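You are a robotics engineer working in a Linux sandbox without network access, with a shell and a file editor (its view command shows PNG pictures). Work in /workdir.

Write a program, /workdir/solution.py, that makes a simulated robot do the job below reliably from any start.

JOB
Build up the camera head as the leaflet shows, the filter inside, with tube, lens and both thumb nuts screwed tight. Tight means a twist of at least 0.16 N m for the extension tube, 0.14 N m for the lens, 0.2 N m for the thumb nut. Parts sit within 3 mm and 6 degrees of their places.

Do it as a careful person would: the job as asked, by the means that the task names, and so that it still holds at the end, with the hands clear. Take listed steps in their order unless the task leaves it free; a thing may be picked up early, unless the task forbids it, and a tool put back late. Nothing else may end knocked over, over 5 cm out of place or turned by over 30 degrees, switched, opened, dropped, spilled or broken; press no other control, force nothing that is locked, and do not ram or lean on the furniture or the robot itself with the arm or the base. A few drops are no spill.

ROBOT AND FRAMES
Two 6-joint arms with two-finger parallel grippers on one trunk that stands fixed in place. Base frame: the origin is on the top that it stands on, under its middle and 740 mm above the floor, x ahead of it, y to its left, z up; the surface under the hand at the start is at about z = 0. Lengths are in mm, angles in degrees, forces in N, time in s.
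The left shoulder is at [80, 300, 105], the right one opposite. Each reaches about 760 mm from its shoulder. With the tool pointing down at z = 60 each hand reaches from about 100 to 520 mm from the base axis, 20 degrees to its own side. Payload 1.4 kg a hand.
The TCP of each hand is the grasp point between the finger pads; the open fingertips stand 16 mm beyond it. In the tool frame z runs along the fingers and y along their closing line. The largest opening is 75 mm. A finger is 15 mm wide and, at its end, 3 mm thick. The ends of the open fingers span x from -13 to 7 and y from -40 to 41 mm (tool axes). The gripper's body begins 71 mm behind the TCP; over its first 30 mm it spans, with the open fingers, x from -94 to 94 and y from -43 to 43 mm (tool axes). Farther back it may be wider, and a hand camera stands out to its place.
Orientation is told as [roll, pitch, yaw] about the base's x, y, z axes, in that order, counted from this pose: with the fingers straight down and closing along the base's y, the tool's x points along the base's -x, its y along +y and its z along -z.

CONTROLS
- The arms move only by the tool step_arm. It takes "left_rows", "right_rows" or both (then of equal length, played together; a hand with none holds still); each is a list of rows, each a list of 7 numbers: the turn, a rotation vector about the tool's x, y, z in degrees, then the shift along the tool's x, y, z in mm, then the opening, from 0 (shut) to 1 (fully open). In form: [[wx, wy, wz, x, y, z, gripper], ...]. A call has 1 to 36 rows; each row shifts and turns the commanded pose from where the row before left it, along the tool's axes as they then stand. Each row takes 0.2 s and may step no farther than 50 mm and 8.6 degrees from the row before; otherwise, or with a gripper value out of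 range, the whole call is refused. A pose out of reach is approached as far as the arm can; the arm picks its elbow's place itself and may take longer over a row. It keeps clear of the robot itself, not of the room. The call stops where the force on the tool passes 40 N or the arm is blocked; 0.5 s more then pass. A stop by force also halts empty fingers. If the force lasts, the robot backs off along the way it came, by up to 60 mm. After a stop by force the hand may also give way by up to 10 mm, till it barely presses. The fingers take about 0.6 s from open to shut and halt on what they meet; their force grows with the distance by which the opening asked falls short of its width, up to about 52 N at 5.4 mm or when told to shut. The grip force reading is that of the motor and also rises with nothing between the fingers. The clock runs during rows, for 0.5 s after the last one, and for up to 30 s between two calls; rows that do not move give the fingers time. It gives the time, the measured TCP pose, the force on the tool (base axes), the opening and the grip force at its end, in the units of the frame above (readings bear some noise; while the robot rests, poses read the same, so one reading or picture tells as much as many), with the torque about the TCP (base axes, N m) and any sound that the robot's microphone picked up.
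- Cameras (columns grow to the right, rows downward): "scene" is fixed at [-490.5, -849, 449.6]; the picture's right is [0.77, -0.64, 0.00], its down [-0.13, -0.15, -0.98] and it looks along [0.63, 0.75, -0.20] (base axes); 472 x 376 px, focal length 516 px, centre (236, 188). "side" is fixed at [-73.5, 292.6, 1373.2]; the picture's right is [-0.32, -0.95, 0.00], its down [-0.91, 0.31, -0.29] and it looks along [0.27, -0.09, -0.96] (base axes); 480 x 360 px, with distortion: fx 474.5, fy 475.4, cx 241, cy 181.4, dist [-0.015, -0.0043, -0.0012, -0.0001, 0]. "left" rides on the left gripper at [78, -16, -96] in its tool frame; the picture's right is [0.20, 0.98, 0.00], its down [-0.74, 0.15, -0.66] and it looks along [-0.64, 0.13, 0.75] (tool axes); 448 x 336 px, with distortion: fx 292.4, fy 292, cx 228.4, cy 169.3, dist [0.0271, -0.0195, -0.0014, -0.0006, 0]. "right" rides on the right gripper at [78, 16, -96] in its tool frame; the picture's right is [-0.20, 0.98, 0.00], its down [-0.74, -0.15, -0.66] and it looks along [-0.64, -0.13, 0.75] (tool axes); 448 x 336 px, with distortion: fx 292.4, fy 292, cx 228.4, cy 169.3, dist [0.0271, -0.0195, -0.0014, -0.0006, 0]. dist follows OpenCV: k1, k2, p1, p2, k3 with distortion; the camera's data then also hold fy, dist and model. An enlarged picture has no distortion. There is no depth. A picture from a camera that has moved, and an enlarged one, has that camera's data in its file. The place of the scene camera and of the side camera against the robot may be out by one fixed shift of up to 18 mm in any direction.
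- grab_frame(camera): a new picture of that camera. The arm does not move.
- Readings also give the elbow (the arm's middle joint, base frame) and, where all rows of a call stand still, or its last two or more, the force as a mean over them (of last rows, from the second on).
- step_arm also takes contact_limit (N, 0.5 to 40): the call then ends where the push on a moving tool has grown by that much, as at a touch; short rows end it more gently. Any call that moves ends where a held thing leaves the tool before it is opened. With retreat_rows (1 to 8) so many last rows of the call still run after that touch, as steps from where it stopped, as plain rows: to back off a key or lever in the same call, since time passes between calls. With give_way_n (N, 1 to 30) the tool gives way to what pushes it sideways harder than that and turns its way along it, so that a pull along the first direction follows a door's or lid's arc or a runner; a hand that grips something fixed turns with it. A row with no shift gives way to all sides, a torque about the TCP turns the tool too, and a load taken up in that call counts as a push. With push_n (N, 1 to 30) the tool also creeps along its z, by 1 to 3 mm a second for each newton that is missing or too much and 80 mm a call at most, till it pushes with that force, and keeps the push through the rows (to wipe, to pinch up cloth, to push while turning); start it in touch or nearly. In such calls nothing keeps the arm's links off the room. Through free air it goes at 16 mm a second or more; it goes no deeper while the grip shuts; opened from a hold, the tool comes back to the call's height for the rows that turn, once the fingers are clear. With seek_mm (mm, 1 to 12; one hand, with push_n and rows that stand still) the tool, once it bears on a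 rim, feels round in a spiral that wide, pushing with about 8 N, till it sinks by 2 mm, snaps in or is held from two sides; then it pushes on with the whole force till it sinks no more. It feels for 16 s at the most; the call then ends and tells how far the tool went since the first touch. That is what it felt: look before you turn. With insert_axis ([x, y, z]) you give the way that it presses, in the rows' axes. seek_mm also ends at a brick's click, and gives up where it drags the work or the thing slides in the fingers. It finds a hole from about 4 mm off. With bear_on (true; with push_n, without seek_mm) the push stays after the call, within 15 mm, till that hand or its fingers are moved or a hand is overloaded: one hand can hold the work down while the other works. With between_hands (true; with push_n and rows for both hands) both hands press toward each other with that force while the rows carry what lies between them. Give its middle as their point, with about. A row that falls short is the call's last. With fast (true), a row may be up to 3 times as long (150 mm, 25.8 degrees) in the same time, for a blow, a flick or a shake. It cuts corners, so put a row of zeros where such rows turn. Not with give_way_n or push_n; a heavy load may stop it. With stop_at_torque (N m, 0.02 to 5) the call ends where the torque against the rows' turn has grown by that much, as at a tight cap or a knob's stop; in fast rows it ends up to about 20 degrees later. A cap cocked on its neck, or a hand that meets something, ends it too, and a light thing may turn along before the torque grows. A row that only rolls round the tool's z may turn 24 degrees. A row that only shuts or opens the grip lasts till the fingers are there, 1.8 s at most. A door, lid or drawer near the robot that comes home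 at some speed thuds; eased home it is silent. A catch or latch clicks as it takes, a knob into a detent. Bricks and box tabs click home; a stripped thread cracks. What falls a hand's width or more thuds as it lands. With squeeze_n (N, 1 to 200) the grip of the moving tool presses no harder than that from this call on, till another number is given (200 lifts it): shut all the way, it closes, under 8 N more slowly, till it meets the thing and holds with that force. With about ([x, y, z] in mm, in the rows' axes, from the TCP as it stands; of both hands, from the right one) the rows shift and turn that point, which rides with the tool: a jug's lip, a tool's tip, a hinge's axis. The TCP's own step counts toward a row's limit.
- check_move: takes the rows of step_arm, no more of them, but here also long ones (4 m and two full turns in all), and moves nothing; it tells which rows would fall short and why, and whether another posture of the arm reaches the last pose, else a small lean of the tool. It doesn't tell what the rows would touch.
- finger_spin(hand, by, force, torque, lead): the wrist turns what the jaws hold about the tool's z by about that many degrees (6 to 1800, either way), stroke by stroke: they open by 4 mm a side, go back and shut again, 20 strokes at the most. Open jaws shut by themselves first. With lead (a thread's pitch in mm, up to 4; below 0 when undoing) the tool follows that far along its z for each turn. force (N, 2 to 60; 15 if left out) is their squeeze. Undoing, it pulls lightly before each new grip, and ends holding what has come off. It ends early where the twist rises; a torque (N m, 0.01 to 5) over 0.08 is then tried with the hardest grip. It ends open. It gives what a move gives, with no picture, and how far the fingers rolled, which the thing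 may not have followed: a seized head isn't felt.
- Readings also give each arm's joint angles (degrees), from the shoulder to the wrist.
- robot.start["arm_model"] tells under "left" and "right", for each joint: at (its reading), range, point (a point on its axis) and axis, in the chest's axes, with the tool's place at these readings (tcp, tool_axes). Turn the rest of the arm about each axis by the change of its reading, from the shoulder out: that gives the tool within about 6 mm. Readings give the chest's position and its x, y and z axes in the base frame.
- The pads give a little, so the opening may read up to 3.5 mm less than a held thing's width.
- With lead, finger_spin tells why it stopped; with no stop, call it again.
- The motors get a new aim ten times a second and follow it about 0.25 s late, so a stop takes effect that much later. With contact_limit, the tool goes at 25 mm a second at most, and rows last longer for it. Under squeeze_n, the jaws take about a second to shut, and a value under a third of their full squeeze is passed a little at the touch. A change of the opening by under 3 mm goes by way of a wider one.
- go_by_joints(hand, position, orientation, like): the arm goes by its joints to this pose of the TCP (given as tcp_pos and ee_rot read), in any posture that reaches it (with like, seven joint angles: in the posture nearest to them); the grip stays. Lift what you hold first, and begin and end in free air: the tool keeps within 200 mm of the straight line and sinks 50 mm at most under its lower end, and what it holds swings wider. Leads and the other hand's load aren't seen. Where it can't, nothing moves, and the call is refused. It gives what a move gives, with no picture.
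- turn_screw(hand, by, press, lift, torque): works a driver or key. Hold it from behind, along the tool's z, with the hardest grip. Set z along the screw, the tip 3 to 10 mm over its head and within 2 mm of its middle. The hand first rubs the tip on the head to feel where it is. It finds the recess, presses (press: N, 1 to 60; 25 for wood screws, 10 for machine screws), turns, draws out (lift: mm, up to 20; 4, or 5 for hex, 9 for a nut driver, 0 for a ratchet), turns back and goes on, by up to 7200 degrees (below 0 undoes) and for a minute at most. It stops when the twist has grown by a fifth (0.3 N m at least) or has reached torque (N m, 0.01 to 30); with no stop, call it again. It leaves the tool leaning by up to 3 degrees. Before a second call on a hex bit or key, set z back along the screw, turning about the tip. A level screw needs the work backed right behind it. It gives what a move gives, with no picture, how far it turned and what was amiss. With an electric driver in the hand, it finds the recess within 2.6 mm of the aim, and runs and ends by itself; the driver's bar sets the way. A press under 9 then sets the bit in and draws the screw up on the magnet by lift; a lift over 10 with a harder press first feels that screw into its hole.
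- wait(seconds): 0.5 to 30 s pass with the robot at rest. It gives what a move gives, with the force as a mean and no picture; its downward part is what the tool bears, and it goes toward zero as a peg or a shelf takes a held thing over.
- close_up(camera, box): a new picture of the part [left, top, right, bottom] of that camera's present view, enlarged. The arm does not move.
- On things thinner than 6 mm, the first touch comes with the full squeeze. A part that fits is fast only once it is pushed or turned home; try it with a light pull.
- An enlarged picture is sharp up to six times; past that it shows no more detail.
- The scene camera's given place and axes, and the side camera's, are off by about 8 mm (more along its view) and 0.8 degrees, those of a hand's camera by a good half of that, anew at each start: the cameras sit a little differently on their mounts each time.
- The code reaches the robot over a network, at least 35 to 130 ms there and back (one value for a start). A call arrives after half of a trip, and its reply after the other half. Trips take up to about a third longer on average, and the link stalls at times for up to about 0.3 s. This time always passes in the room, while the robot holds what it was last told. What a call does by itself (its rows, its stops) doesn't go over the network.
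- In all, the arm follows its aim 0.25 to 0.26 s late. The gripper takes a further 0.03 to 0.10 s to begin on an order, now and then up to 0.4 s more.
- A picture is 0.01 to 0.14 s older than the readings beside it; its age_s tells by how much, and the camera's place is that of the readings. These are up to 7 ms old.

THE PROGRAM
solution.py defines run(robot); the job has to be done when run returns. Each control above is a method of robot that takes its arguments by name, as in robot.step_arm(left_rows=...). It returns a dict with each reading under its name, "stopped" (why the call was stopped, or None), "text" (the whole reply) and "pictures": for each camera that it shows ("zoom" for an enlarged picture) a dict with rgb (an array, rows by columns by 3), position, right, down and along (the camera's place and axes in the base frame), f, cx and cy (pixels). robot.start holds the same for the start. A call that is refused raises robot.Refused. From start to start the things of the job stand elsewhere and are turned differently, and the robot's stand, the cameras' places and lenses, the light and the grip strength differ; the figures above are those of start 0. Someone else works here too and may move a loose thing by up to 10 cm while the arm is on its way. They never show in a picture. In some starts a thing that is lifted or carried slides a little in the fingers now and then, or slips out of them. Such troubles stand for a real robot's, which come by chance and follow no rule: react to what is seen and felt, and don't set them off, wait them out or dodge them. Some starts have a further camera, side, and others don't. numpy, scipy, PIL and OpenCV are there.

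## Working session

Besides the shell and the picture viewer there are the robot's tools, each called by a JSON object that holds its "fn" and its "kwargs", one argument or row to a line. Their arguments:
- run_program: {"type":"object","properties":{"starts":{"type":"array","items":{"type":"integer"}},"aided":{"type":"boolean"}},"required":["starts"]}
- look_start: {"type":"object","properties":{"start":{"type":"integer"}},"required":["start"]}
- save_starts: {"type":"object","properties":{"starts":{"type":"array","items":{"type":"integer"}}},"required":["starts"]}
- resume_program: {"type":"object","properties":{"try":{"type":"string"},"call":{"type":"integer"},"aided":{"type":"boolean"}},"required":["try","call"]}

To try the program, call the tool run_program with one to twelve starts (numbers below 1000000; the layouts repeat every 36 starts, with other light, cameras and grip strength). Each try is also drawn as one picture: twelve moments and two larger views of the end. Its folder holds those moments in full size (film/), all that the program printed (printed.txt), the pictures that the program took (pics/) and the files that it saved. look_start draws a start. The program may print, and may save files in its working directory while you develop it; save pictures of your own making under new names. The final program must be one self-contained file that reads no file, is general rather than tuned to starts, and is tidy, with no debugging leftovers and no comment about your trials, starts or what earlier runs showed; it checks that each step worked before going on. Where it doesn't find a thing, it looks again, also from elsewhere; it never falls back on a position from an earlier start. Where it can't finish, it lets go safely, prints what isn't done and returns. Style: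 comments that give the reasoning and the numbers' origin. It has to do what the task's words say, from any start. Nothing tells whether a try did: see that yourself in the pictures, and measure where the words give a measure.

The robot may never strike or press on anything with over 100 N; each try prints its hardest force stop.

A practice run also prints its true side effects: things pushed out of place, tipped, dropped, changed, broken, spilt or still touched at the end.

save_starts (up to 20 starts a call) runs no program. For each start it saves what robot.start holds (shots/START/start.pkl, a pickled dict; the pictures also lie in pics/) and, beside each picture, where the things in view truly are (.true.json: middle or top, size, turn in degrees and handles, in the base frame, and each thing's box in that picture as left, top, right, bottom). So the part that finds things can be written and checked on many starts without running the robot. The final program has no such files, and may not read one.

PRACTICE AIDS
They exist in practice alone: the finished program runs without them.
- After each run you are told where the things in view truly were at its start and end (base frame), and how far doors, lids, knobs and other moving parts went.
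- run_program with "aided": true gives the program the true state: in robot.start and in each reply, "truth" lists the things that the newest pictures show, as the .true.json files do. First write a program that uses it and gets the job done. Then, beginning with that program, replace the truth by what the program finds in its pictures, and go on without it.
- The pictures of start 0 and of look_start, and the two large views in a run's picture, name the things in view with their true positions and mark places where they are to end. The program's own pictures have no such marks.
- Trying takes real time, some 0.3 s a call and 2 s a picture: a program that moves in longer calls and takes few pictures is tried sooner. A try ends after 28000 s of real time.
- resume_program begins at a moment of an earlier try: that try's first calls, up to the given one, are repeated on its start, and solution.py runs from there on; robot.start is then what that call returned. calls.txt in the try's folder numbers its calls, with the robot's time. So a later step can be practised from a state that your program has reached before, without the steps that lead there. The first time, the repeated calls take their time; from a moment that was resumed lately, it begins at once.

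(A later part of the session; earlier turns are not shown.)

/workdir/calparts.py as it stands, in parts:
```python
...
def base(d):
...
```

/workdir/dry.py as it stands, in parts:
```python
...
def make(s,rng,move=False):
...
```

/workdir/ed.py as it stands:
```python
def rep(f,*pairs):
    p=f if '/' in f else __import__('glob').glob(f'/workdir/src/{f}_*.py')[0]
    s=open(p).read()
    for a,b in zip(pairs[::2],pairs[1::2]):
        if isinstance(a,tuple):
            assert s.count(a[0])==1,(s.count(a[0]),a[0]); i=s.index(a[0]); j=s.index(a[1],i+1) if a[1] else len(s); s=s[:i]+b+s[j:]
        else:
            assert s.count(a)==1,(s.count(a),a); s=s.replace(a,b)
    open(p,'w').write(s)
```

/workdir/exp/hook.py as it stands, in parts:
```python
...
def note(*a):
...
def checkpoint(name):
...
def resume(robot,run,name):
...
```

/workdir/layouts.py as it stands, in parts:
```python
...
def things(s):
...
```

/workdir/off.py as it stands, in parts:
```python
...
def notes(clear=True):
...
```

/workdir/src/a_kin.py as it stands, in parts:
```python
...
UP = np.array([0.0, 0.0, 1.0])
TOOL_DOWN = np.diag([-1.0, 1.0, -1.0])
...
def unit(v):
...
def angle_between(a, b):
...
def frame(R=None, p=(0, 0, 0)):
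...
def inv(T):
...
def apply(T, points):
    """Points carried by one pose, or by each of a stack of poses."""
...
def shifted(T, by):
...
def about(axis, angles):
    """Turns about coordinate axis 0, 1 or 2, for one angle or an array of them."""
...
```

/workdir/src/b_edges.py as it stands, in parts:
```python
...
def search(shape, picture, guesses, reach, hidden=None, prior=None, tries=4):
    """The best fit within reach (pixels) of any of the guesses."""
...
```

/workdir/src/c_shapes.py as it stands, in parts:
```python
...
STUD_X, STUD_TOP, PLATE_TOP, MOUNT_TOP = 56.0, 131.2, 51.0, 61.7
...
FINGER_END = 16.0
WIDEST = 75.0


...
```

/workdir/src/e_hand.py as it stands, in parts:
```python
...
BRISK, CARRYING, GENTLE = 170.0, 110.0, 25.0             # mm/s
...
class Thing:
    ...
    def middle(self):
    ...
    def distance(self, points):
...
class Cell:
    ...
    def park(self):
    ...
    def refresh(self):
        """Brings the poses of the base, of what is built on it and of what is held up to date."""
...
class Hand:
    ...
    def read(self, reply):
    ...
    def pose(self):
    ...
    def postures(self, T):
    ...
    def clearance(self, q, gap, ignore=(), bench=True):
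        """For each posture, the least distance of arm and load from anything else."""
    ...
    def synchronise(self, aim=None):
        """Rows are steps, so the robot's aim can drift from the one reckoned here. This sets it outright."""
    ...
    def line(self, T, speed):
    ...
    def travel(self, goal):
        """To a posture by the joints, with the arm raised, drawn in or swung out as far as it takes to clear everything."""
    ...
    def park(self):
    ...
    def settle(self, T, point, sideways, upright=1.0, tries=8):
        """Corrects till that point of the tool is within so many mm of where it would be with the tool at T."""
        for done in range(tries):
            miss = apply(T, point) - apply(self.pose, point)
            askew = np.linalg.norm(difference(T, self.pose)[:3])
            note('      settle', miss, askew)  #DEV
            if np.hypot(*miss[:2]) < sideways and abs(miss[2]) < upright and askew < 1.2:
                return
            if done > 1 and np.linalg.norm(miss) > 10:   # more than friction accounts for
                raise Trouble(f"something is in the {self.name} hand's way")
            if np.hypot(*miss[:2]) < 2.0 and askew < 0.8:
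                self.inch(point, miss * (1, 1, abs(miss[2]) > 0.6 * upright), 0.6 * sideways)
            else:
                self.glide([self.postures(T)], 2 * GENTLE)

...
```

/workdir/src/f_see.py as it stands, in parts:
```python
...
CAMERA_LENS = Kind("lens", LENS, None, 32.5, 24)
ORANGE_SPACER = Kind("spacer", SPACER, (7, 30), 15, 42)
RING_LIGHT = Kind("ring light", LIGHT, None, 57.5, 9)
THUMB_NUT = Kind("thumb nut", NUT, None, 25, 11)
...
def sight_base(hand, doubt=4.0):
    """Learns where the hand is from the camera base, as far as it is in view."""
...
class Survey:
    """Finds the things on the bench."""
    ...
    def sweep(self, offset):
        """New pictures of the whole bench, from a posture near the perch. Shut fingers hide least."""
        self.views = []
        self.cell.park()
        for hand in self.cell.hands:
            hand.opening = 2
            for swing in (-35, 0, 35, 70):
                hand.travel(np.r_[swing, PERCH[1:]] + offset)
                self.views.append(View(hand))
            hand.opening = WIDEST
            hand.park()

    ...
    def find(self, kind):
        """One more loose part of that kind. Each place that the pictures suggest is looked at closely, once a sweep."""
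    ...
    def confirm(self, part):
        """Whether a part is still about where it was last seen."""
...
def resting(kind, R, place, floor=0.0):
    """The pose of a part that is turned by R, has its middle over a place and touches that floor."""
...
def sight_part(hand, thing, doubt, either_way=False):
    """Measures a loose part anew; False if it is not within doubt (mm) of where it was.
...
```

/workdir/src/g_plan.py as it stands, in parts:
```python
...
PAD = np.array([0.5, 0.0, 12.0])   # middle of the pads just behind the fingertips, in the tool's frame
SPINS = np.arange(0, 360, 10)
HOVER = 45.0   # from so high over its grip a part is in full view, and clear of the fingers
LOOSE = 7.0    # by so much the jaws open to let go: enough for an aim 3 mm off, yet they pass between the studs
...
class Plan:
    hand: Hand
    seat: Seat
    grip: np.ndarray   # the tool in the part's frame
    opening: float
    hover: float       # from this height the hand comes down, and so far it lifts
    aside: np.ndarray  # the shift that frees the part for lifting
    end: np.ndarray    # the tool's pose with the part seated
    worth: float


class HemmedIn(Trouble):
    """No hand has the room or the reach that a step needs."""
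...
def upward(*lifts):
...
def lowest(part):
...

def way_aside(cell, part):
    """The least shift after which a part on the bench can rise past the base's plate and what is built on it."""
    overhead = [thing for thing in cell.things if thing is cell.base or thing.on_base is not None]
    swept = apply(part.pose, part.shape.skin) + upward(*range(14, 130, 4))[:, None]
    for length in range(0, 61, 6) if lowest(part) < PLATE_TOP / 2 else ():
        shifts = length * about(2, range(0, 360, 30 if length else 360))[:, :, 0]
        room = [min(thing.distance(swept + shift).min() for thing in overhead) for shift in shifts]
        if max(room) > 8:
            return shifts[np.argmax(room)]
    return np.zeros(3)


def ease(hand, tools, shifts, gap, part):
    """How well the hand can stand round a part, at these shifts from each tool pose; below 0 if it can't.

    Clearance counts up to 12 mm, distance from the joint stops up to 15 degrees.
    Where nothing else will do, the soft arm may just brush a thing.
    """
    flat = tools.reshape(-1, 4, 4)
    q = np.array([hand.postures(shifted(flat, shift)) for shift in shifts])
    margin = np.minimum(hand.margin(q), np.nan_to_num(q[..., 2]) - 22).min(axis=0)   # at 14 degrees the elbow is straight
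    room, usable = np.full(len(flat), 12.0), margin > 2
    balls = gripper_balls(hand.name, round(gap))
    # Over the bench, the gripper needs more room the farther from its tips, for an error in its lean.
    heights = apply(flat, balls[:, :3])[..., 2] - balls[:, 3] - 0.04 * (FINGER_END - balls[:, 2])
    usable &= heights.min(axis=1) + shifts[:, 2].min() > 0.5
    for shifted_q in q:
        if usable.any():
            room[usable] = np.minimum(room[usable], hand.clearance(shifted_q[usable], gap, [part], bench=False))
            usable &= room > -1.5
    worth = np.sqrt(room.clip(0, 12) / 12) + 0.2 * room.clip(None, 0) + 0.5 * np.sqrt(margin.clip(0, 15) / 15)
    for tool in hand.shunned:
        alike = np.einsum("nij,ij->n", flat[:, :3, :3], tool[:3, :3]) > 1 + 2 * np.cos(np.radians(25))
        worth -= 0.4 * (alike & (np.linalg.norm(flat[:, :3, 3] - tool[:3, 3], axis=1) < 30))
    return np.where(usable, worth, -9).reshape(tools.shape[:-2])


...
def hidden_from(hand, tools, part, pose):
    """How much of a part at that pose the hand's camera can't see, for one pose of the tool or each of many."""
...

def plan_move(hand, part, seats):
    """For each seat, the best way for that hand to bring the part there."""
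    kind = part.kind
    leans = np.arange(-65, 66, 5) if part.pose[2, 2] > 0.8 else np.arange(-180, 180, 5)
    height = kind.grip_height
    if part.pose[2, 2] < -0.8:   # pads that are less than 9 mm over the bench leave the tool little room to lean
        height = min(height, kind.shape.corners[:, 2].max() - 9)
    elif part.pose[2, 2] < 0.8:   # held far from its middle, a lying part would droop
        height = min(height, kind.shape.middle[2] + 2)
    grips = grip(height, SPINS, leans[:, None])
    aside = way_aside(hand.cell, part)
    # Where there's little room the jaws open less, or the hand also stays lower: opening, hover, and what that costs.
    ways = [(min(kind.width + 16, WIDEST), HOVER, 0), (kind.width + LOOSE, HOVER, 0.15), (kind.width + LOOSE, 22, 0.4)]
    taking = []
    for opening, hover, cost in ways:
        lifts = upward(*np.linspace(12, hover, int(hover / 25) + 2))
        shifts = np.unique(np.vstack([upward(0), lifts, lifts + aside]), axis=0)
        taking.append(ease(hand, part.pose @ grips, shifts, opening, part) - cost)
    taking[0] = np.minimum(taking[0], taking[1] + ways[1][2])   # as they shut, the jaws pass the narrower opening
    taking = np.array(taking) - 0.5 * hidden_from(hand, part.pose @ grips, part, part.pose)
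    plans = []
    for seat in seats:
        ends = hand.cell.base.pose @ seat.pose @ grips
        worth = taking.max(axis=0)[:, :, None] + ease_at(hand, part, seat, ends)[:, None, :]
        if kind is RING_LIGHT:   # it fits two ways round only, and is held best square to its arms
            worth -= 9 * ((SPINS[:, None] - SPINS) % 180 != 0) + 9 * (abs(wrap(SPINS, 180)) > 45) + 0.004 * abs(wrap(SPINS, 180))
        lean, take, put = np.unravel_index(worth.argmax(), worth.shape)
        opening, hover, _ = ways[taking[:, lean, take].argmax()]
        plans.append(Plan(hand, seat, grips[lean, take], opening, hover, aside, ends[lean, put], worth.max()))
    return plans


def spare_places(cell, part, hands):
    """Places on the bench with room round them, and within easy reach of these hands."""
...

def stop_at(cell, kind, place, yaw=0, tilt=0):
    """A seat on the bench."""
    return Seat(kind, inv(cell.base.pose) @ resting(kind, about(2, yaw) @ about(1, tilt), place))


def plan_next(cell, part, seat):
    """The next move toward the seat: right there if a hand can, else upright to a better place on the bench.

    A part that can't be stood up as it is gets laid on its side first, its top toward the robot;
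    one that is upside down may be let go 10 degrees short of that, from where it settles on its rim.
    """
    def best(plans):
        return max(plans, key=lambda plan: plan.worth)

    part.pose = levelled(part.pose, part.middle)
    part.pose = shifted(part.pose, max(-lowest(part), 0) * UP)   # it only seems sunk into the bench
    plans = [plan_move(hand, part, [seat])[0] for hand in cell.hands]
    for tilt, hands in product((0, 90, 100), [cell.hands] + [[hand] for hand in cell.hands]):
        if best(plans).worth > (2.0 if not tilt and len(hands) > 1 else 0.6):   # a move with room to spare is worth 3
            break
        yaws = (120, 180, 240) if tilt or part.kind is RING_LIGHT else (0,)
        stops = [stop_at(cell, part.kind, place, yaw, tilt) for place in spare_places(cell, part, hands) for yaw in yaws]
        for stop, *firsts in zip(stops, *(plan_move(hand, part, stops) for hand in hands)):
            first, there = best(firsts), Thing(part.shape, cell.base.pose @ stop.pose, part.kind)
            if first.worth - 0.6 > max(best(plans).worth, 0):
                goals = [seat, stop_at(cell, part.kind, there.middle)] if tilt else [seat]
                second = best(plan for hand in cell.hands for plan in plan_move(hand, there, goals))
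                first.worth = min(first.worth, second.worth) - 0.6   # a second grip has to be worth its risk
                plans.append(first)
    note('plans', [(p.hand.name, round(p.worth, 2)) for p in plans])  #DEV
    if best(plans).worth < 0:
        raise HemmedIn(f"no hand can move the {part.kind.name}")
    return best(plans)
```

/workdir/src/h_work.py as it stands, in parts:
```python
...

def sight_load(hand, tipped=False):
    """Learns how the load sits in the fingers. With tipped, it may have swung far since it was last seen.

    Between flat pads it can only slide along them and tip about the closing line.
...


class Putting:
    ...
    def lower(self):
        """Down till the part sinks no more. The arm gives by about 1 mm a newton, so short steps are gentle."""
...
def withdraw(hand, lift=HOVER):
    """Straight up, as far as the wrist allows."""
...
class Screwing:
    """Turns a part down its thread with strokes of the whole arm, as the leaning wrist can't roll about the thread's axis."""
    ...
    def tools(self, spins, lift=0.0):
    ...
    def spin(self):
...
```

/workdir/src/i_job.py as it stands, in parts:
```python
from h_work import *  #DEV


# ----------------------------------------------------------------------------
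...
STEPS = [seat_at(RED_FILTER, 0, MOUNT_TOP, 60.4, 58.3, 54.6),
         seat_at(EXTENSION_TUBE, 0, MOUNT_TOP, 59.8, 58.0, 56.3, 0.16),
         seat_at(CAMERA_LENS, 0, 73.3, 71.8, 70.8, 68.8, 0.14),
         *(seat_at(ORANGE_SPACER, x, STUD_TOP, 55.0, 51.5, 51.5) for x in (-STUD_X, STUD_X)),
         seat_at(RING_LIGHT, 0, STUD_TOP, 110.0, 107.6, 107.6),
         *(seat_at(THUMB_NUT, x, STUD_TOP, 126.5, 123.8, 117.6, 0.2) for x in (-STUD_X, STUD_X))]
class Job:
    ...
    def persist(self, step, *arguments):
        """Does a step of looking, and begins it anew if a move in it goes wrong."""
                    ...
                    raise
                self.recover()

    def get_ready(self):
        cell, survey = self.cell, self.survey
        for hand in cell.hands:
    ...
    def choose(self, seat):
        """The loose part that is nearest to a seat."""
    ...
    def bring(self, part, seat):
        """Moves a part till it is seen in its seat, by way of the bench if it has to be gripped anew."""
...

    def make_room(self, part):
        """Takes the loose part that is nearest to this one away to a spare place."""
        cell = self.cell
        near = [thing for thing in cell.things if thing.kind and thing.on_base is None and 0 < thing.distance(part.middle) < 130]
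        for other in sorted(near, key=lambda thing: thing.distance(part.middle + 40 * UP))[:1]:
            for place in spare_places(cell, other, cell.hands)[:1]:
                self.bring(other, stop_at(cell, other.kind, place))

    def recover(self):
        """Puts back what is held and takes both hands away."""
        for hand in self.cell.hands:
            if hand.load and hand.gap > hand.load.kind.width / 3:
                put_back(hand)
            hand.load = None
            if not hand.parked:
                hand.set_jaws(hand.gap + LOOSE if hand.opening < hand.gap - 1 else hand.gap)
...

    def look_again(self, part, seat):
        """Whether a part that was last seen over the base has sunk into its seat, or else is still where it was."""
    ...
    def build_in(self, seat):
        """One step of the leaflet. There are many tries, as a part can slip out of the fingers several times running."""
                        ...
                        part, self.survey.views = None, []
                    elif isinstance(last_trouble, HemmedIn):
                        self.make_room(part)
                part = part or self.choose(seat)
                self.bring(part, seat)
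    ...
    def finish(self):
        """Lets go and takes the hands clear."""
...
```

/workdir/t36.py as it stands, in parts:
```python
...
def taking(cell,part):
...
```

```bash
cd /workdir; cat > t65.py <<'E'
import glob,re,numpy as np
by={}
for f in glob.glob('runs/03[4679]*/notes.txt')+glob.glob('runs/041*/notes.txt'):
    k=0
    for l in open(f):
        m=re.search(r' settle \[(.*?)\]',l)
        if m: by.setdefault(k,[]).append((round(float(np.linalg.norm(np.array(m[1].split(),float))),1),f[5:-10]+l.split()[0]));k+=1
        else: k=0
for k in sorted(by)[1:8]: print(k,len(by[k]),[a for a,b in sorted(by[k])[::-1][:7]],max(by[k])[1])
E
python3 t65.py
cat > t66.py <<'E'
# random drops by the base: first plan, its true room, and whether there is a route
from dry import *
def case(i):
    rng=np.random.default_rng([7,i]);s=int(rng.choice([k for k in range(36) if k not in(6,)]));cell=make(s,rng);job=Job.__new__(Job);job.cell=cell
    n=[2,3,2,1,6,2,4,0][i%8]
    for seat in STEPS[:n]: job.choose(seat).on_base=seat.pose
    cell.refresh();part=job.choose(STEPS[n]);tilt=90 if n in(2,3,4) else rng.choice([0,90,180])
    while 1:
        P=resting(part.kind,about(2,rng.uniform(0,360))@about(1,tilt),apply(cell.base.pose,rng.uniform((-100,-70,0),(100,70,0))));pts=apply(P,part.shape.skin)
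        if min(o.distance(pts).min() for o in cell.things if o is not part)>.5: break
    part.pose=P;return s,cell,part,STEPS[n],tilt
if __name__=='__main__':
  for i in eval(sys.argv[1]):
    s,cell,part,seat,tilt=case(i);t=time.time();o=''
    try:
        p=plan_next(cell,part,seat);h=p.hand;T=part.pose@p.grip;h.opening=p.opening;h.glide=lambda r,s:None;b=getattr(p,'way_in',np.zeros(3))
        room=h.clearance(h.postures(shifted(T,np.vstack([np.linspace(0,b,6),b+upward(*np.linspace(0,p.hover,12))]))),p.opening,[part],bench=False).min()
        o=f"{h.name[0]} w{p.worth:.1f}{'' if p.seat is seat else '>'} h{p.hover:.0f} in{np.linalg.norm(b):.0f} room {room:.1f}"+' TIGHT'*int(room<1.5)
        h.travel(h.postures(shifted(T,b+p.hover*UP)))
    except Trouble as e: o+=' !'+str(e)[:22]
    print(i,s,part.kind.name[-4:],tilt,apply(inv(cell.base.pose),part.middle)[:2].round(),o,f'{time.time()-t:.0f}s',flush=True)
E
export OMP_NUM_THREADS=1 OPENBLAS_NUM_THREADS=1; (python3 t66.py 'range(0,48)' > o1.txt 2>&1 & python3 t66.py 'range(48,96)' > o2.txt 2>&1; wait); cat o1.txt o2.txt > old.txt; grep -c . old.txt; grep -E 'TIGHT|!' old.txt
```

```text
1 1258 [7.7, 6.6, 5.4, 5.3, 5.0, 4.8, 4.8] 034_start40279[316
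2 919 [10.2, 5.7, 5.5, 5.0, 4.6, 4.6, 4.4] 034_start40279[317
3 658 [5.5, 5.0, 4.8, 4.7, 4.7, 4.5, 4.0] 036_start310045[599
4 499 [5.8, 5.3, 4.5, 4.2, 3.9, 3.8, 3.7] 034_start530829[395
5 385 [5.1, 4.5, 4.4, 4.3, 4.2, 3.7, 3.5] 039_start639117[413
6 299 [5.8, 4.4, 4.4, 4.3, 4.0, 4.0, 3.9] 034_start905507[575
7 250 [4.5, 3.8, 3.7, 3.6, 3.6, 3.5, 3.4] 037_start310742[337
Still running in the background as job /tmp/bash_jobs.1000/b45418ffa40e (pid 15705).
```

```bash
cd /workdir; cat > t65.py <<'E'
import glob,re,numpy as np
out=[]
for f in glob.glob('runs/03[4679]*/notes.txt')+glob.glob('runs/041*/notes.txt'):
    M=[]
    for l in open(f):
        m=re.search(r' settle \[(.*?)\]',l)
        if m:
            M.append(np.array(m[1].split(),float))
            if len(M)>=4: out.append((round(float(np.linalg.norm(np.mean(M[-3:],axis=0))),1),f[5:-10]+l.split()[0]))
        else: M=[]
print(sorted(out)[::-1][:10])
E
python3 t65.py; python3 - <<'E'
from ed import rep
rep('g',
'''    aside: np.ndarray  # the shift that frees the part for lifting
''','''    way_in: np.ndarray # by this shift beside the part the hand comes down
    aside: np.ndarray  # the shift that frees the part for lifting
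''',
('def way_aside(cell, part):','def ease(hand'),
'''def headroom(cell, part, shifts):
    """After each shift, the room that a part has in rising past the base's plate and what is built on it."""
    overhead = [thing for thing in cell.things if thing is cell.base or thing.on_base is not None]
    swept = apply(part.pose, part.shape.skin) + upward(*range(14, 130, 4))[:, None]
    return np.array([min(thing.distance(swept + shift).min() for thing in overhead) for shift in shifts])


def way_aside(cell, part):
    """The least shift after which a part on the bench can rise."""
    for length in range(0, 61, 6) if lowest(part) < PLATE_TOP / 2 else ():
        shifts = length * about(2, range(0, 360, 30 if length else 360))[:, :, 0]
        room = headroom(cell, part, shifts)
        if room.max() > 8:
            return shifts[room.argmax()]
    return np.zeros(3)


''',
'''    q = np.array([hand.postures(shifted(flat, shift)) for shift in shifts])
''','''    q = np.array([hand.postures(shifted(tools, shift).reshape(flat.shape)) for shift in shifts])
''',
'shifts[:, 2].min()','shifts[..., 2].min()',
('''    aside = way_aside(hand.cell, part)
''','''    plans = []
    for seat in seats'''),
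'''    ways, taking = ways_to_take(hand, part, part.pose @ grips)
''',
'''def plan_move(hand, part, seats):''',
'''def ways_to_take(hand, part, tools):
    """The ways to come at a part, each as opening, hover, way in and aside, and their worth for each lean and spin."""
    narrow, straight = part.kind.width + LOOSE, np.zeros((len(SPINS), 3))
    aside, ways, worths = way_aside(hand.cell, part), [], []
    # Where there's little room the jaws open less, or the hand also stays lower.
    for opening, hover, cost in (min(part.kind.width + 16, WIDEST), HOVER, 0), (narrow, HOVER, 0.15), (narrow, 22, 0.4):
        lifts = upward(*np.linspace(12, hover, int(hover / 25) + 2))
        shifts = np.unique(np.vstack([upward(0), lifts, lifts + aside]), axis=0)
        ways.append((opening, hover, straight, straight + aside))
        worths.append(ease(hand, tools, shifts, opening, part) - cost)
    worths[0] = np.minimum(worths[0], worths[1] + 0.15)   # as they shut, the jaws pass the narrower opening
    # Under the edge of the base's plate, the fingers may slide in level and draw the part out the same way.
    for length in (-45, -24, 24, 45) if lowest(part) < PLATE_TOP / 2 and headroom(hand.cell, part, upward(0)) < 20 else ():
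        slides = length * unit(np.cross(tools[0, :, :3, 1], UP))
        shifts = np.array([share * slides + lift * UP for share, lift in ((0, 0), (0.5, 8), (1, 12), (1, 28), (1, HOVER))])
        ways.append((narrow, HOVER, slides, slides))
        worths.append(ease(hand, tools, shifts, narrow, part) - 0.3 - 9 * (headroom(hand.cell, part, slides) < 5))
    return ways, np.array(worths) - 0.5 * hidden_from(hand, tools, part, part.pose)


def plan_move(hand, part, seats):''',
'''        opening, hover, _ = ways[taking[:, lean, take].argmax()]
        plans.append(Plan(hand, seat, grips[lean, take], opening, hover, aside, ends[lean, put], worth.max()))
''','''        opening, hover, way_in, aside = ways[taking[:, lean, take].argmax()]
        plans.append(Plan(hand, seat, grips[lean, take], opening, hover, way_in[take], aside[take], ends[lean, put], worth.max()))
''')
E
cat o1.txt o2.txt | wc -l
```

```text
[(5.4, '034_start530829[394'), (5.2, '039_start639117[402'), (5.0, '039_start99076[461'), (4.9, '034_start530829[395'), (4.4, '039_start639117[403'), (4.1, '039_start639117[457'), (4.0, '039_start639117[415'), (3.9, '036_start848265[270'), (3.8, '034_start530829[396'), (3.8, '034_start21540[402')]
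47
```

```bash
cd /workdir; grep -c . old.txt; grep -E 'TIGHT|!' old.txt; grep -E "^\[(39[2-9]|40[01]) " runs/034_start530829/notes.txt | cut -c1-110 | head -12
```

```text
96
1 31 acer 90 [ 69. -22.]  !no hand can move the s 32s
6 33 acer 90 [72. 14.]  !no hand can move the s 39s
9 31 acer 90 [ 81. -18.]  !no hand can move the s 35s
10 31 lens 90 [62. -1.]  !no hand can move the l 51s
13 3 lens 90 [59. -2.]  !no hand can move the l 45s
14 22 acer 90 [-76.  27.] r w1.3 h45 in0 room 1.3 TIGHT 6s
23 1 lter 90 [-88.  -6.] r w0.2> h45 in0 room 0.4 TIGHT 127s
25 7 acer 90 [-66.  24.]  !no hand can move the s 31s
30 16 acer 90 [61. 14.]  !no hand can move the s 32s
39 16 lter 180 [-35. -42.] r w0.1> h45 in0 room 0.2 TIGHT 47s
40 8 lens 90 [-87.  17.] r w1.3 h45 in0 room -0.9 TIGHT 7s
43 7 tube 90 [67. 29.]  !no hand can move the e 38s
45 17 lens 90 [-75.  40.] r w1.5> h45 in0 room -0.3 TIGHT 30s
51 4 tube 180 [-49.  42.] l w1.1> h45 in0 room 1.9 !the left arm has no fr 41s
53 25 lens 90 [-50.  51.] l w1.7 h45 in0 room 0.9 TIGHT 8s
54 23 acer 90 [69. 30.]  !no hand can move the s 37s
55 21 lter 90 [-43. -31.]  !no hand can move the f 31s
57 29 acer 90 [22. 60.] l w1.2 h45 in0 room 0.5 TIGHT 7s
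59 14 tube 90 [68. 35.]  !no hand can move the e 45s
63 34 lter 180 [51. 21.] r w0.1> h22 in0 room -0.8 TIGHT !the right arm has no f 53s
64 16 lens 90 [ 63. -11.]  !no hand can move the l 46s
65 21 acer 90 [-42. -42.]  !no hand can move the s 32s
70 20 acer 90 [67. 24.]  !no hand can move the s 31s
79 15 lter 180 [ 28. -48.]  !no hand can move the f 27s
80 29 lens 90 [72. 41.] l w1.1 h45 in0 room -1.7 TIGHT 8s
85 26 lens 90 [-85. -35.] r w1.7 h45 in0 room 0.1 TIGHT 7s
90 28 lens 90 [-46.  57.] l w0.8> h45 in0 room -0.9 TIGHT 23s
91 20 tube 90 [-41. -46.] l w0.8 h45 in0 room 1.4 TIGHT 7s
93 34 lens 90 [85. -1.] r w1.0 h45 in0 room 1.4 TIGHT 9s
95 24 lter 0 [ 53. -13.]  !no hand can move the f 17s
[392 835s]       settle [-4.2  -5.01  0.64] 0.59
[393 837s]       settle [-3.83 -4.2   0.15] 0.62
[394 838s]       settle [-0.76 -4.45  0.41] 0.31
[395 839s]       settle [-5.03 -2.39 -1.47] 0.80
[396 841s]       settle [ 1.92 -3.9   0.42] 0.85
[397 842s]       settle [-0.26 -2.11  0.11] 0.23
[398 844s]       settle [-1.66 -2.94  0.46] 0.56
[401 847s]    fit 401 left SPACER 0.87 163 at [515.4  98.7  -1.2] tilt 1.36 moved [-0.4  1.1  0.2]
[401 847s]       settle [-1.51 -1.51 -1.47] 0.12
```

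```bash
cd /workdir; cp src/g_plan.py g_slide.txt; cp bak_src_9/g_plan.py src/g_plan.py; python3 - <<'E'
from ed import rep
rep('g',
'''def stop_at(cell''','''def plan_nudge(cell, part):
    """A level push with the shut fingertips, away from a fixed thing that crowds a part on the bench, or None.

    It is given as the hand, the tool's pose at the start, the tool's shift and the part's.
    """
    def openness(shift):
        return min(thing.distance(np.r_[(part.middle + shift)[:2], PLATE_TOP]) for thing in others if not thing.kind)

    others, points = [thing for thing in cell.things if thing is not part], apply(part.pose, part.shape.skin)
    if lowest(part) > PLATE_TOP / 2 or openness(0) > 45:
        return None
    spins, leans, nods = np.array(list(product(range(0, 360, 20), range(-75, 76, 15), (-45, -22, 0, 22, 45)))).T
    R = about(2, spins) @ about(0, nods) @ about(1, leans) @ TOOL_DOWN
    low = np.r_[part.middle[:2], lowest(part) + np.clip(0.5 * np.ptp(points[:, 2]), 7.5, 15)]   # else they'd ride over it
    best, best_worth = None, 0
    for way, length in product(about(2, range(0, 360, 30))[:, :, 0], (20, 40)):
        swept = points + UP + np.linspace(4, length, 6)[:, None, None] * way
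        gain = (openness(length * way) - openness(0)) / 30
        if gain < 0.2 or min(thing.distance(swept).min() for thing in others) < -1:
            continue
        for hand, run_up in product(cell.hands, (14, 34)):
            tools = frame(R, low + (((points - low) @ way).min() - run_up) * way - R @ PAD)
            push = (run_up + length - 4) * way   # the fingertips stand 4 mm proud of the pads' middle
            worth = ease(hand, tools, upward(0, 12, 28, HOVER), 0, None)
            tools, worth = tools[worth > 0.8], worth[worth > 0.8]
            if len(tools) and worth.max() + gain > best_worth:
                worth = np.minimum(worth, ease(hand, tools, np.outer((1, 0.75, 0.5, 0.25), push), 0, part))
                if worth.max() > max(0.8, best_worth - gain):
                    best, best_worth = (hand, tools[worth.argmax()], push, length * way), worth.max() + gain
    return best


def stop_at(cell''',
'''    if best(plans).worth < 0:
        raise HemmedIn(f"no hand can move the {part.kind.name}")
    return best(plans)
''','''    plan = best(plans)
    if plan.worth < 0:
        raise HemmedIn(f"no hand can move the {part.kind.name}")
    way_down = plan.hand.postures(shifted(part.pose @ plan.grip, upward(*np.linspace(0, plan.hover, 12))))
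    if plan.hand.clearance(way_down, plan.opening, [part], bench=False).min() < 2 and plan_nudge(cell, part):
        raise HemmedIn(f"the fingers have too little room round the {part.kind.name}")
    return plan
''')
rep('h',
'''def sight_load(hand''','''def nudge(part, hand, start, push, shift):
    """Pushes a part along the bench, as planned."""
    planned = part.middle
    hand.other.park()
    hand.opening = WIDEST
    hand.travel(hand.postures(shifted(start, HOVER * UP)))


def sight_load(hand''')
E
cat > t67.py <<'E'
from t66 import *
for i in eval(sys.argv[1]):
    s,cell,part,seat,tilt=case(i);t=time.time();o=f"{i} {part.kind.name[-4:]} {tilt} {apply(inv(cell.base.pose),part.middle)[:2].round()}"
    for k in range(3):
        n=plan_nudge(cell,part)
        if not n: o+=' NONE';break
        h,T,push,sh=n;h.opening=2;h.glide=lambda r,s:None
        try: h.travel(h.postures(shifted(T,HOVER*UP)))
        except Trouble: o+=' NOWAY'
        part.pose=shifted(part.pose,sh);o+=f" {h.name[0]}{180-angle_between(T[:3,2],UP):.0f}->{apply(inv(cell.base.pose),part.middle)[:2].round()} {time.time()-t:.0f}s"
        try: p=plan_next(cell,part,seat);o+=f' w{p.worth:.1f}';break
        except Trouble as e: o+=' !'
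    print(o,flush=True)
E
export OMP_NUM_THREADS=1 OPENBLAS_NUM_THREADS=1; (python3 t67.py '1,6,9,10,13,14,23,25,30,39,40,43,45,51,53' > o1.txt 2>&1 & python3 t67.py '54,55,57,59,63,64,65,70,79,80,85,90,91,93,95' > o2.txt 2>&1; wait); cat o1.txt o2.txt
```

```text
Still running in the background as job /tmp/bash_jobs.1000/5369b712f7c8 (pid 15919).
```

```bash
cd /workdir; sleep 120; cat o1.txt o2.txt
```

```text
1 acer 90 [ 69. -22.] l45->[ 67. -62.] 10s ! l26->[ 45. -96.] 30s w2.0
6 acer 90 [72. 14.] l47->[72. 54.] 11s w1.9
9 acer 90 [ 81. -18.] l37->[ 79. -58.] 6s w1.9
10 lens 90 [62. -1.] l47->[ 60. -41.] 8s ! l45->[ 38. -75.] 32s w1.6
13 lens 90 [59. -2.] l60->[ 59. -42.] 7s ! l47->[ 49. -59.] 56s w1.3
14 acer 90 [-76.  27.] l47->[-111.    7.] 10s w1.9
23 lter 90 [-88.  -6.] r47->[-109.   28.] 6s w0.3
25 acer 90 [-66.  24.] r47->[-65.  64.] 7s w2.3
30 acer 90 [61. 14.] NONE
39 lter 180 [-35. -42.] r45->[ -1. -62.] 5s ! l15->[ 34. -82.] 75s w0.1
40 lens 90 [-87.  17.] l37->[-122.   -3.] 10s w2.2
43 tube 90 [67. 29.] l60->[48. 64.] 13s w2.5
45 lens 90 [-75.  40.] NONE
51 tube 180 [-49.  42.] r45->[-29.  77.] 3s w1.8
53 lens 90 [-50.  51.] r26->[-15.  70.] 6s w2.4
54 acer 90 [69. 30.] l47->[49. 65.] 7s w1.9
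55 lter 90 [-43. -31.] r52->[ -8. -52.] 3s w0.3
57 acer 90 [22. 60.] r30->[-12.  81.] 7s w1.8
59 tube 90 [68. 35.] l26->[48. 70.] 4s w1.5
63 lter 180 [51. 21.] l60->[31. 56.] 5s w0.1
64 lens 90 [ 63. -11.] l60->[ 43. -46.] 5s ! l45->[ 23. -80.] 22s w2.2
65 acer 90 [-42. -42.] r26->[ -7. -63.] 2s ! r37->[ 27. -83.] 13s ! NONE
70 acer 90 [67. 24.] l60->[67. 64.] 8s ! l26->[47. 98.] 45s w1.8
79 lter 180 [ 28. -48.] l0->[ 10. -58.] 4s ! l15->[-25. -78.] 77s w0.1
80 lens 90 [72. 41.] l52->[74. 81.] 7s w2.6
85 lens 90 [-85. -35.] r37->[-83. -75.] 8s w2.5
90 lens 90 [-46.  57.] r26->[-11.  76.] 4s w1.2
91 tube 90 [-41. -46.] r52->[ -7. -66.] 7s w2.0
93 lens 90 [85. -1.] l60->[105. -35.] 11s ! r22->[116. -53.] 30s w1.8
95 lter 0 [ 53. -13.] l45->[ 33. -48.] 5s w1.9
```

```bash
cd /workdir; python3 - <<'E'
from ed import rep
rep('h',
('def nudge(part','def sight_load(hand'),
'''def nudge(part, hand, start, push, shift):
    """Pushes a part along the bench with the shut fingertips, and draws them back the way they came."""
    planned = part.middle
    hand.shunned.append(start)
    hand.opening = SHUT
    hand.travel(hand.postures(shifted(start, HOVER * UP)))
    sight_base(hand)
    if sight_part(hand, part, 8):
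        start = shifted(start, part.middle - planned)
    hand.line(shifted(start, 2 * UP), GENTLE)
    hand.settle(start, PAD, 2.5, 1.2)
    try:
        hand.line(shifted(start, push), GENTLE / 2)   # slowly, as a part that lies rolls on
    finally:
        hand.line(shifted(start, 2 * UP), GENTLE)
    part.pose = shifted(part.pose, shift)
    withdraw(hand)


''')
rep('c','WIDEST = 75.0\n','WIDEST, SHUT = 75.0, 2.0   # openings; empty jaws are shut so that they do not press on each other\n')
rep('f','hand.opening = 2\n','hand.opening = SHUT\n')
rep('g','HOVER), 0, None)','HOVER), SHUT, None)','push), 0, part)','push), SHUT, part)')
rep('e','done > 1 and np.linalg.norm(miss) > 10','done > 2 and np.linalg.norm(miss) > 6.5')
rep('i','from h_work import *  #DEV\n','from h_work import *  #DEV\nfrom contextlib import suppress\n',
('''    def make_room(self''','''    def recover(self'''),
'''    def make_room(self, part):
        """Nudges a part out into the open, or else takes a loose part that is near it away to a spare place."""
        cell = self.cell
        cell.park()
        push = plan_nudge(cell, part)
        if push:
            note('NUDGE', push[0].name, push[1][:3, 2], push[2], push[3])  #DEV
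            return nudge(part, *push)
        near = [thing for thing in cell.things if thing.kind and thing.on_base is None and 0 < thing.distance(part.middle) < 130]
        for other in sorted(near, key=lambda thing: thing.distance(part.middle + 40 * UP)):
            for place in spare_places(cell, other, cell.hands)[:1]:
                with suppress(HemmedIn):
                    return self.bring(other, stop_at(cell, other.kind, place))

''',
'''                    self.recover()
                    if part and not''','''                    self.recover()
                    if isinstance(last_trouble, HemmedIn) and self.look_again(part, seat):
                        self.make_room(part)
                    if part and not''',
'''                    elif isinstance(last_trouble, HemmedIn):
                        self.make_room(part)
''','')
rep('/workdir/dry.py',"if __name__=='__main__':\n","if __name__=='__main__':\n  import off;off.nudge=lambda part,h,s,p,shift:(setattr(part,'pose',shifted(part.pose,shift)),out.append('NUDGE'))\n")
E
cat > exp/e17.py <<'E'
def run(robot):
    job=Job(robot);cell,survey=job.cell,job.survey
    for hand in cell.hands:
        hand.synchronise();hand.opening=WIDEST;job.persist(sight_fingers,hand);hand.park()
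    job.persist(survey.find_base)
    for seat in STEPS[:2]:
        t=Thing(seat.kind.shape,frame(),seat.kind);t.on_base=seat.pose;cell.things.append(t)
    cell.refresh()
    for hand in cell.hands: job.persist(survey.calibrate,hand)
    job.persist(survey.map_bench)
    for kind in (RING_LIGHT,ORANGE_SPACER,ORANGE_SPACER,CAMERA_LENS,THUMB_NUT,THUMB_NUT): job.persist(survey.find,kind)
    checkpoint('found')
    Screwing.run=lambda s:None
    job.build_in(STEPS[2]);job.finish()
E
python3 build.py exp/e17.py; export OMP_NUM_THREADS=1 OPENBLAS_NUM_THREADS=1; (python3 dry.py 5 $(seq 0 35) -q > o1.txt 2>&1; echo done >> o1.txt) > /dev/null 2>&1 &
```

```text
2214 lines
```

{"fn": "resume_program", "kwargs": {
  "try": "042_start564824",
  "call": 354
}}

```text
start 564824: the program ran to its end; ended at 1073 s after 143 calls; force stops 0; side effects: none; picture: runs/044_start564824/film.png
truly, at the start (base frame, mm): red filter middle [134.0, 231.0, 5.0], turned 153.0 degrees; ring light middle [114.0, 149.0, 8.0], turned -15.0 degrees; spacer middle [209.0, 392.0, 28.0], turned 175.0 degrees; spacer middle [316.0, 559.0, 28.0], turned 156.0 degrees; extension tube middle [419.0, 445.0, 13.0], turned -36.0 degrees; lens middle [272.0, 248.0, 19.0], turned 69.0 degrees; thumb nut middle [319.0, 42.0, 8.0], turned -176.0 degrees; thumb nut middle [388.0, 99.0, 8.0], turned -21.0 degrees; optics board middle [344.0, 387.0, 11.0], turned -102.0 degrees; light rest middle [310.0, -70.0, 6.0], turned -90.0 degrees; leaflet middle [544.0, 51.0, 133.0], turned -88.0 degrees; box of nitrile gloves middle [590.0, 680.0, 33.0], turned -86.0 degrees
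truly, at the end (base frame, mm): red filter middle [270.0, 150.0, 59.0], turned 112.0 degrees; ring light middle [114.0, 149.0, 8.0], turned -15.0 degrees; spacer middle [209.0, 392.0, 28.0], turned 175.0 degrees; spacer middle [316.0, 559.0, 28.0], turned 156.0 degrees; extension tube middle [270.0, 150.0, 65.0], turned -129.0 degrees; lens middle [270.0, 150.0, 90.0], turned -114.0 degrees; thumb nut middle [319.0, 42.0, 8.0], turned -176.0 degrees; thumb nut middle [388.0, 99.0, 8.0], turned -21.0 degrees; optics board middle [344.0, 387.0, 11.0], turned -102.0 degrees
the fingers have too little room round the lens; trying again
[143 1073s] end real 221.51 cpu 84.67
```

```bash
cd /workdir; sed -n '/CHECKPOINT found/,/PLAN/p' runs/044_start564824/notes.txt | cut -c1-150 | head -30; cat o1.txt | cut -c1-220
```

```text
[83 918s] CHECKPOINT found
[85 924s] plans [('left', np.float64(1.34)), ('right', np.float64(-7.72))]
[85 924s] TROUBLE the fingers have too little room round the lens
[87 949s]    fit 87 left BASE 0.85 295 at [270.5 145.9  -0.1] tilt 0.29 moved [-1.6 -1.7 -0.1] | learn True chi 4
[88 949s]    fit 88 left LENS 0.69 315 at [254.  229.3  14.9] tilt 88.80 moved [ 0.3 -1.6 -1.3]
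[88 949s]    fit 88 left LENS 0.41 372 at [222.6 208.6  18.6] tilt 90.70 moved [-31.1 -22.3   2.4]
[90 957s] NUDGE left [ 0.18 -0.41 -0.9 ] [-60.62 -35.     0.  ] [-34.64 -20.     0.  ]
[92 971s]    fit 92 left BASE 0.87 81 at [272.7 147.3  -0.1] tilt 0.11 moved [ 0.4  0.1 -0.1] | learn True chi 6
[93 971s]    fit 93 left LENS 0.66 270 at [254.3 231.2  16.7] tilt 90.47 moved [0.2 1.9 1.8]
[94 974s]       settle [ 0.01 -0.25 -1.43] 0.51
[95 975s]       settle [ 0.44 -0.14 -0.91] 0.36
[100 993s]    fit 100 left LENS 0.60 364 at [219.5 207.2  17. ] tilt 90.36 moved [-0.1 -4.   0.3]
[100 993s]    fit 100 left LENS 0.55 304 at [188.6 184.3  11.7] tilt 91.58 moved [-31.  -26.9  -5. ]
[102 1001s] plans [('left', np.float64(2.58)), ('right', np.float64(1.71))]
[102 1001s] PLAN lens left True lean 60.00 [ 53. -22. 145.  55. 120.  81.] [ 76.  12. 129.  64. 146. -63.]
```

```bash
cd /workdir; python3 - <<'E'
s=open('src/g_plan.py').read();f=s[s.index('def plan_nudge'):s.index('def stop_at')]
f=f.replace('plan_nudge(cell, part)','plan_in(cell, part, goal)').replace('return min(thing.distance(np.r_[(part.middle + shift)[:2], PLATE_TOP]) for thing in others if not thing.kind)','return -3*np.linalg.norm((part.middle + shift-goal)[:2])')
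open('exp/e18.py','w').write(f+'''
def run(robot):
    job=Job(robot)
    name,ck,n,tilt=('041_start128381','found',0,0) if robot.start['clock']<500 else ('041_start286132','done 2',3,90)
    cell=job.cell=resume(robot,name,ck);job.survey=Survey(cell)
    for h in cell.hands:
        h.read(robot.start);h.synchronise()
    job.recover();seat=STEPS[n];part=job.choose(seat);B=cell.base.pose[:3,3]*(1,1,0)
    side=-1
    job.bring(part,stop_at(cell,part.kind,B+(-72,side*62,0),180 if not tilt else 130,tilt))
    for _ in range(3):
        cell.park();p=plan_in(cell,part,B+(-5,side*60,0))
        if not p: break
        note('IN',p[2],p[3]);nudge(part,*p)
        if not job.survey.confirm(part):
            cell.things.remove(part);job.survey.views=[];part=job.survey.find(seat.kind)
        print('in at',(part.middle-B).round())
    checkpoint('under');job.choose=lambda seat,old=job.choose: part if part in cell.things else job.survey.find(seat.kind)
    job.build_in(seat);job.finish()
''')
E
python3 build.py exp/e18.py; grep "CHECKPOINT found" runs/041_start128381/notes.txt; grep "CHECKPOINT done 2" runs/041_start286132/notes.txt; cat o1.txt | cut -c1-250
```

```text
2251 lines
[101 236s] CHECKPOINT found
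[291 694s] CHECKPOINT done 2
```

{"fn": "resume_program", "kwargs": {
  "try": "041_start128381",
  "call": 101
}}

```text
start 128381: the program ran to its end; ended at 545 s after 116 calls; force stops 0; side effects: none; picture: runs/045_start128381/film.png
truly, at the start (base frame, mm): red filter middle [293.0, 124.0, 5.0], turned -54.0 degrees; ring light middle [484.0, -106.0, 8.0], turned 84.0 degrees; spacer middle [263.0, 186.0, 28.0], turned -68.0 degrees; spacer middle [280.0, -25.0, 28.0], turned -167.0 degrees; extension tube middle [479.0, 182.0, 13.0], turned -46.0 degrees; lens middle [211.0, 181.0, 19.0], turned -94.0 degrees; thumb nut middle [134.0, -96.0, 8.0], turned 77.0 degrees; thumb nut middle [221.0, -138.0, 8.0], turned -14.0 degrees; optics board middle [413.0, 193.0, 11.0], turned -102.0 degrees; light rest middle [410.0, -170.0, 6.0], turned -90.0 degrees; leaflet middle [647.0, -43.0, 133.0], turned -91.0 degrees; box of nitrile gloves middle [690.0, 580.0, 33.0], turned -86.0 degrees
truly, at the end (base frame, mm): red filter middle [370.0, 51.0, 59.0], turned 108.0 degrees; ring light middle [484.0, -106.0, 8.0], turned 84.0 degrees; spacer middle [263.0, 186.0, 28.0], turned -68.0 degrees; spacer middle [280.0, -25.0, 28.0], turned -167.0 degrees; extension tube middle [479.0, 182.0, 13.0], turned -46.0 degrees; lens middle [211.0, 181.0, 19.0], turned -94.0 degrees; thumb nut middle [134.0, -96.0, 8.0], turned 77.0 degrees; thumb nut middle [221.0, -138.0, 8.0], turned -14.0 degrees; optics board middle [413.0, 193.0, 11.0], turned -102.0 degrees
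in at [-29. -69.   4.]
in at [-13. -57.   4.]
the fingers have too little room round the filter; trying again
[217 544s] end real 227.73 cpu 97.46
```

{"fn": "resume_program", "kwargs": {
  "try": "041_start286132",
  "call": 291
}}

```text
start 286132: the program ran to its end; ended at 978 s after 119 calls; force stops 1, the hardest at 40 N; side effects: none; picture: runs/046_start286132/film.png
truly, at the start (base frame, mm): red filter middle [412.0, 111.0, 5.0], turned 2.0 degrees; ring light middle [267.0, -212.0, 8.0], turned -176.0 degrees; spacer middle [201.0, 26.0, 28.0], turned -71.0 degrees; spacer middle [442.0, -102.0, 28.0], turned 16.0 degrees; extension tube middle [189.0, -131.0, 9.0], turned -55.0 degrees; lens middle [230.0, -37.0, 19.0], turned -106.0 degrees; thumb nut middle [326.0, 2.0, 8.0], turned 114.0 degrees; thumb nut middle [291.0, -392.0, 8.0], turned -132.0 degrees; light rest middle [360.0, -320.0, 6.0], turned -90.0 degrees; optics board middle [320.0, 120.0, 11.0], turned -90.0 degrees; box of nitrile gloves middle [640.0, 430.0, 33.0], turned -86.0 degrees; leaflet middle [608.0, -24.0, 133.0], turned -84.0 degrees
truly, at the end (base frame, mm): red filter middle [320.0, -100.0, 59.0], turned -53.0 degrees; ring light middle [273.0, -222.0, 8.0], turned 178.0 degrees; spacer middle [201.0, 26.0, 28.0], turned -71.0 degrees; spacer middle [191.0, -123.0, 7.0], turned 31.0 degrees; extension tube middle [320.0, -100.0, 65.0], turned 81.0 degrees; lens middle [320.0, -100.0, 88.0], turned -146.0 degrees; thumb nut middle [326.0, 2.0, 8.0], turned 114.0 degrees; thumb nut middle [291.0, -392.0, 8.0], turned -132.0 degrees; light rest middle [360.0, -320.0, 6.0], turned -90.0 degrees; optics board middle [320.0, 120.0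, 11.0], turned -90.0 degrees
in at [-153.  -29.    8.]
in at [-127.  -28.    7.]
lf.glide(self.postures(np.array([blend(here, T, s) for s in np.linspace(0.1, 1, 10)])), speed)
           ~~~~~~~~~~^^^^^^^^^^^^^^^^^^^^^^^^^^^^^^^^^^^^^^^^^^^^^^^^^^^^^^^^^^^^^^^^^^^^^^^^^^^^^^^^^^^^^^
  File "solution.py", line 789, in glide
    return self.play(np.array([np.interp(times / times[-1] * gone[-1], gone, joint) for joint in path.T]).T, 0.15)
           ~~~~~~~~~^^^^^^^^^^^^^^^^^^^^^^^^^^^^^^^^^^^^^^^^^^^^^^^^^^^^^^^^^^^^^^^^^^^^^^^^^^^^^^^^^^^^^^^^^^^^^^
  File "solution.py", line 768, in play
    reply = self.send(aims + aims[-1:], **stop)
  File "solution.py", line 757, in send
    raise Trouble(f"the {self.name} arm {reply['stopped'] or 'fell short of a pose or met something'}")
<run_path>.Trouble: the left arm stopped in row 22 (left hand): the force on the tool passed its limit at 40 N (the readings are from after the stop); the commanded pose is now the measured one

[410 978s] end real 193.09 cpu 47.40
```

```bash
cd /workdir; sed -n '/ IN /,/Traceback/p' runs/046_start286132/notes.txt | grep -v "SPACER 0\.[0-6]\|BASE" | cut -c1-150 | head -50; grep -o "in nudge\|line [0-9]*, in nudge" runs/046_start286132/notes.txt; echo; sed -n '/ IN /,/PLAN/p' runs/045_start128381/notes.txt | grep -v "BASE\|settle" | cut -c1-130; cat o1.txt | cut -c1-250
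```

```text
[332 775s] IN [43.3 25.   0. ] [34.64 20.    0.  ]
[336 792s]       settle [-0.01 -1.08 -1.4 ] 0.19
[337 793s]       settle [-0.48  1.04 -2.34] 0.35
[338 794s]       settle [-0.6   0.92 -1.74] 0.35
[339 795s]       settle [-0.65  1.38 -2.33] 0.36
[340 797s]       settle [-0.32  1.23 -1.44] 0.28
[341 798s]       settle [-0.61  1.12 -1.85] 0.36
[342 799s]       settle [-0.53  1.16 -1.75] 0.37
[343 800s]       settle [-0.53  1.16 -1.75] 0.37
[375 870s] CHECK spacer [ 152.  -124.    27.9] right
[376 870s]    fit 376 right SPACER 0.85 92 at [ 139.8 -102.5    6.3] tilt 87.92 moved [-12.2  21.5 -21.6]
[377 870s]    fit 377 right SPACER 0.80 203 at [ 138.8 -103.2    8. ] tilt 89.19 moved [-1.  -0.6  1.6]
[379 877s] IN [50.  0.  0.] [40.  0.  0.]
[383 900s]    fit 383 left SPACER 0.84 175 at [ 138.8 -104.4    9.4] tilt 91.61 moved [-0.  -1.2  1.4]
[384 903s]       settle [-0.43 -0.92 -1.3 ] 0.40
[385 904s]       settle [-0.6  -1.13 -0.2 ] 0.53
[395 938s] IN [70.  0.  0.] [40.  0.  0.]
[398 957s]    fit 398 left SPACER 0.71 231 at [167.2 -96.5   6.7] tilt 89.21 moved [ 1.   4.7 -5.6]
[399 961s]       settle [-0.   -0.49 -2.54] 0.56
[400 962s]       settle [-0.06 -0.7  -2.34] 0.67
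[401 963s]       settle [ 0.39 -0.33 -2.25] 0.56
[402 964s]       settle [ 0.01 -0.46 -2.16] 0.63
[403 965s]       settle [ 0.03 -0.43 -2.17] 0.62
[404 966s]       settle [ 0.01 -0.46 -2.16] 0.63
[405 968s]       settle [ 0.01 -0.46 -2.16] 0.63
[406 969s]       settle [ 0.06 -0.4  -2.27] 0.61
[408 975s] STOPPED stopped in row 22 (left hand): the force on the tool passed its limit at 40 N (the readings are from after the stop); the commanded
[410 978s] Traceback (most recent call last):
line 1707, in nudge

[131 304s] IN [70.  0.  0.] [40.  0.  0.]
[134 321s]    fit 134 right FILTER 0.93 152 at [307.7   9.8  -2. ] tilt 0.29 moved [ 3.5  0.9 -0.9]
[143 351s]    fit 143 left FILTER 0.95 224 at [348.    1.9  -0.5] tilt 0.33 moved [ 0.3 -7.9  1.4]
[145 356s] IN [25.98 15.    0.  ] [17.32 10.    0.  ]
[148 367s]    fit 148 right FILTER 0.94 220 at [348.1   2.7   0.2] tilt 0.18 moved [0.1 0.8 0.7]
[158 390s]    fit 158 left FILTER 0.82 191 at [363.3  13.7  -0.9] tilt 0.36 moved [-2.1  1.1 -1. ]
[160 396s] CHECKPOINT under
[160 396s] plans [('left', np.float64(-0.08)), ('right', np.float64(-0.28)), ('right', np.float64(0.43))]
[160 396s] TROUBLE the fingers have too little room round the filter
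[163 430s]    fit 163 left FILTER 0.89 224 at [363.7  14.   -1. ] tilt 0.43 moved [ 0.3  0.3 -0.6]
[165 435s] NUDGE right [-0.26  0.68 -0.68] [-70.   0.   0.] [-40.   0.   0.]
[168 448s]    fit 168 right FILTER 0.93 209 at [364.9  15.8  -0.8] tilt 0.67 moved [1.2 1.8 0.1]
[178 478s]    fit 178 left FILTER 0.79 225 at [321.2  14.8  -0.3] tilt 0.37 moved [-3.6 -1.   0.5]
[180 484s] plans [('left', np.float64(2.37)), ('right', np.float64(1.66))]
[180 484s] PLAN filter left True lean 0.00 [ 57.  28.  92.  57.  87. -86.] [  45.   24.   86.   68.   87. -103.]
```

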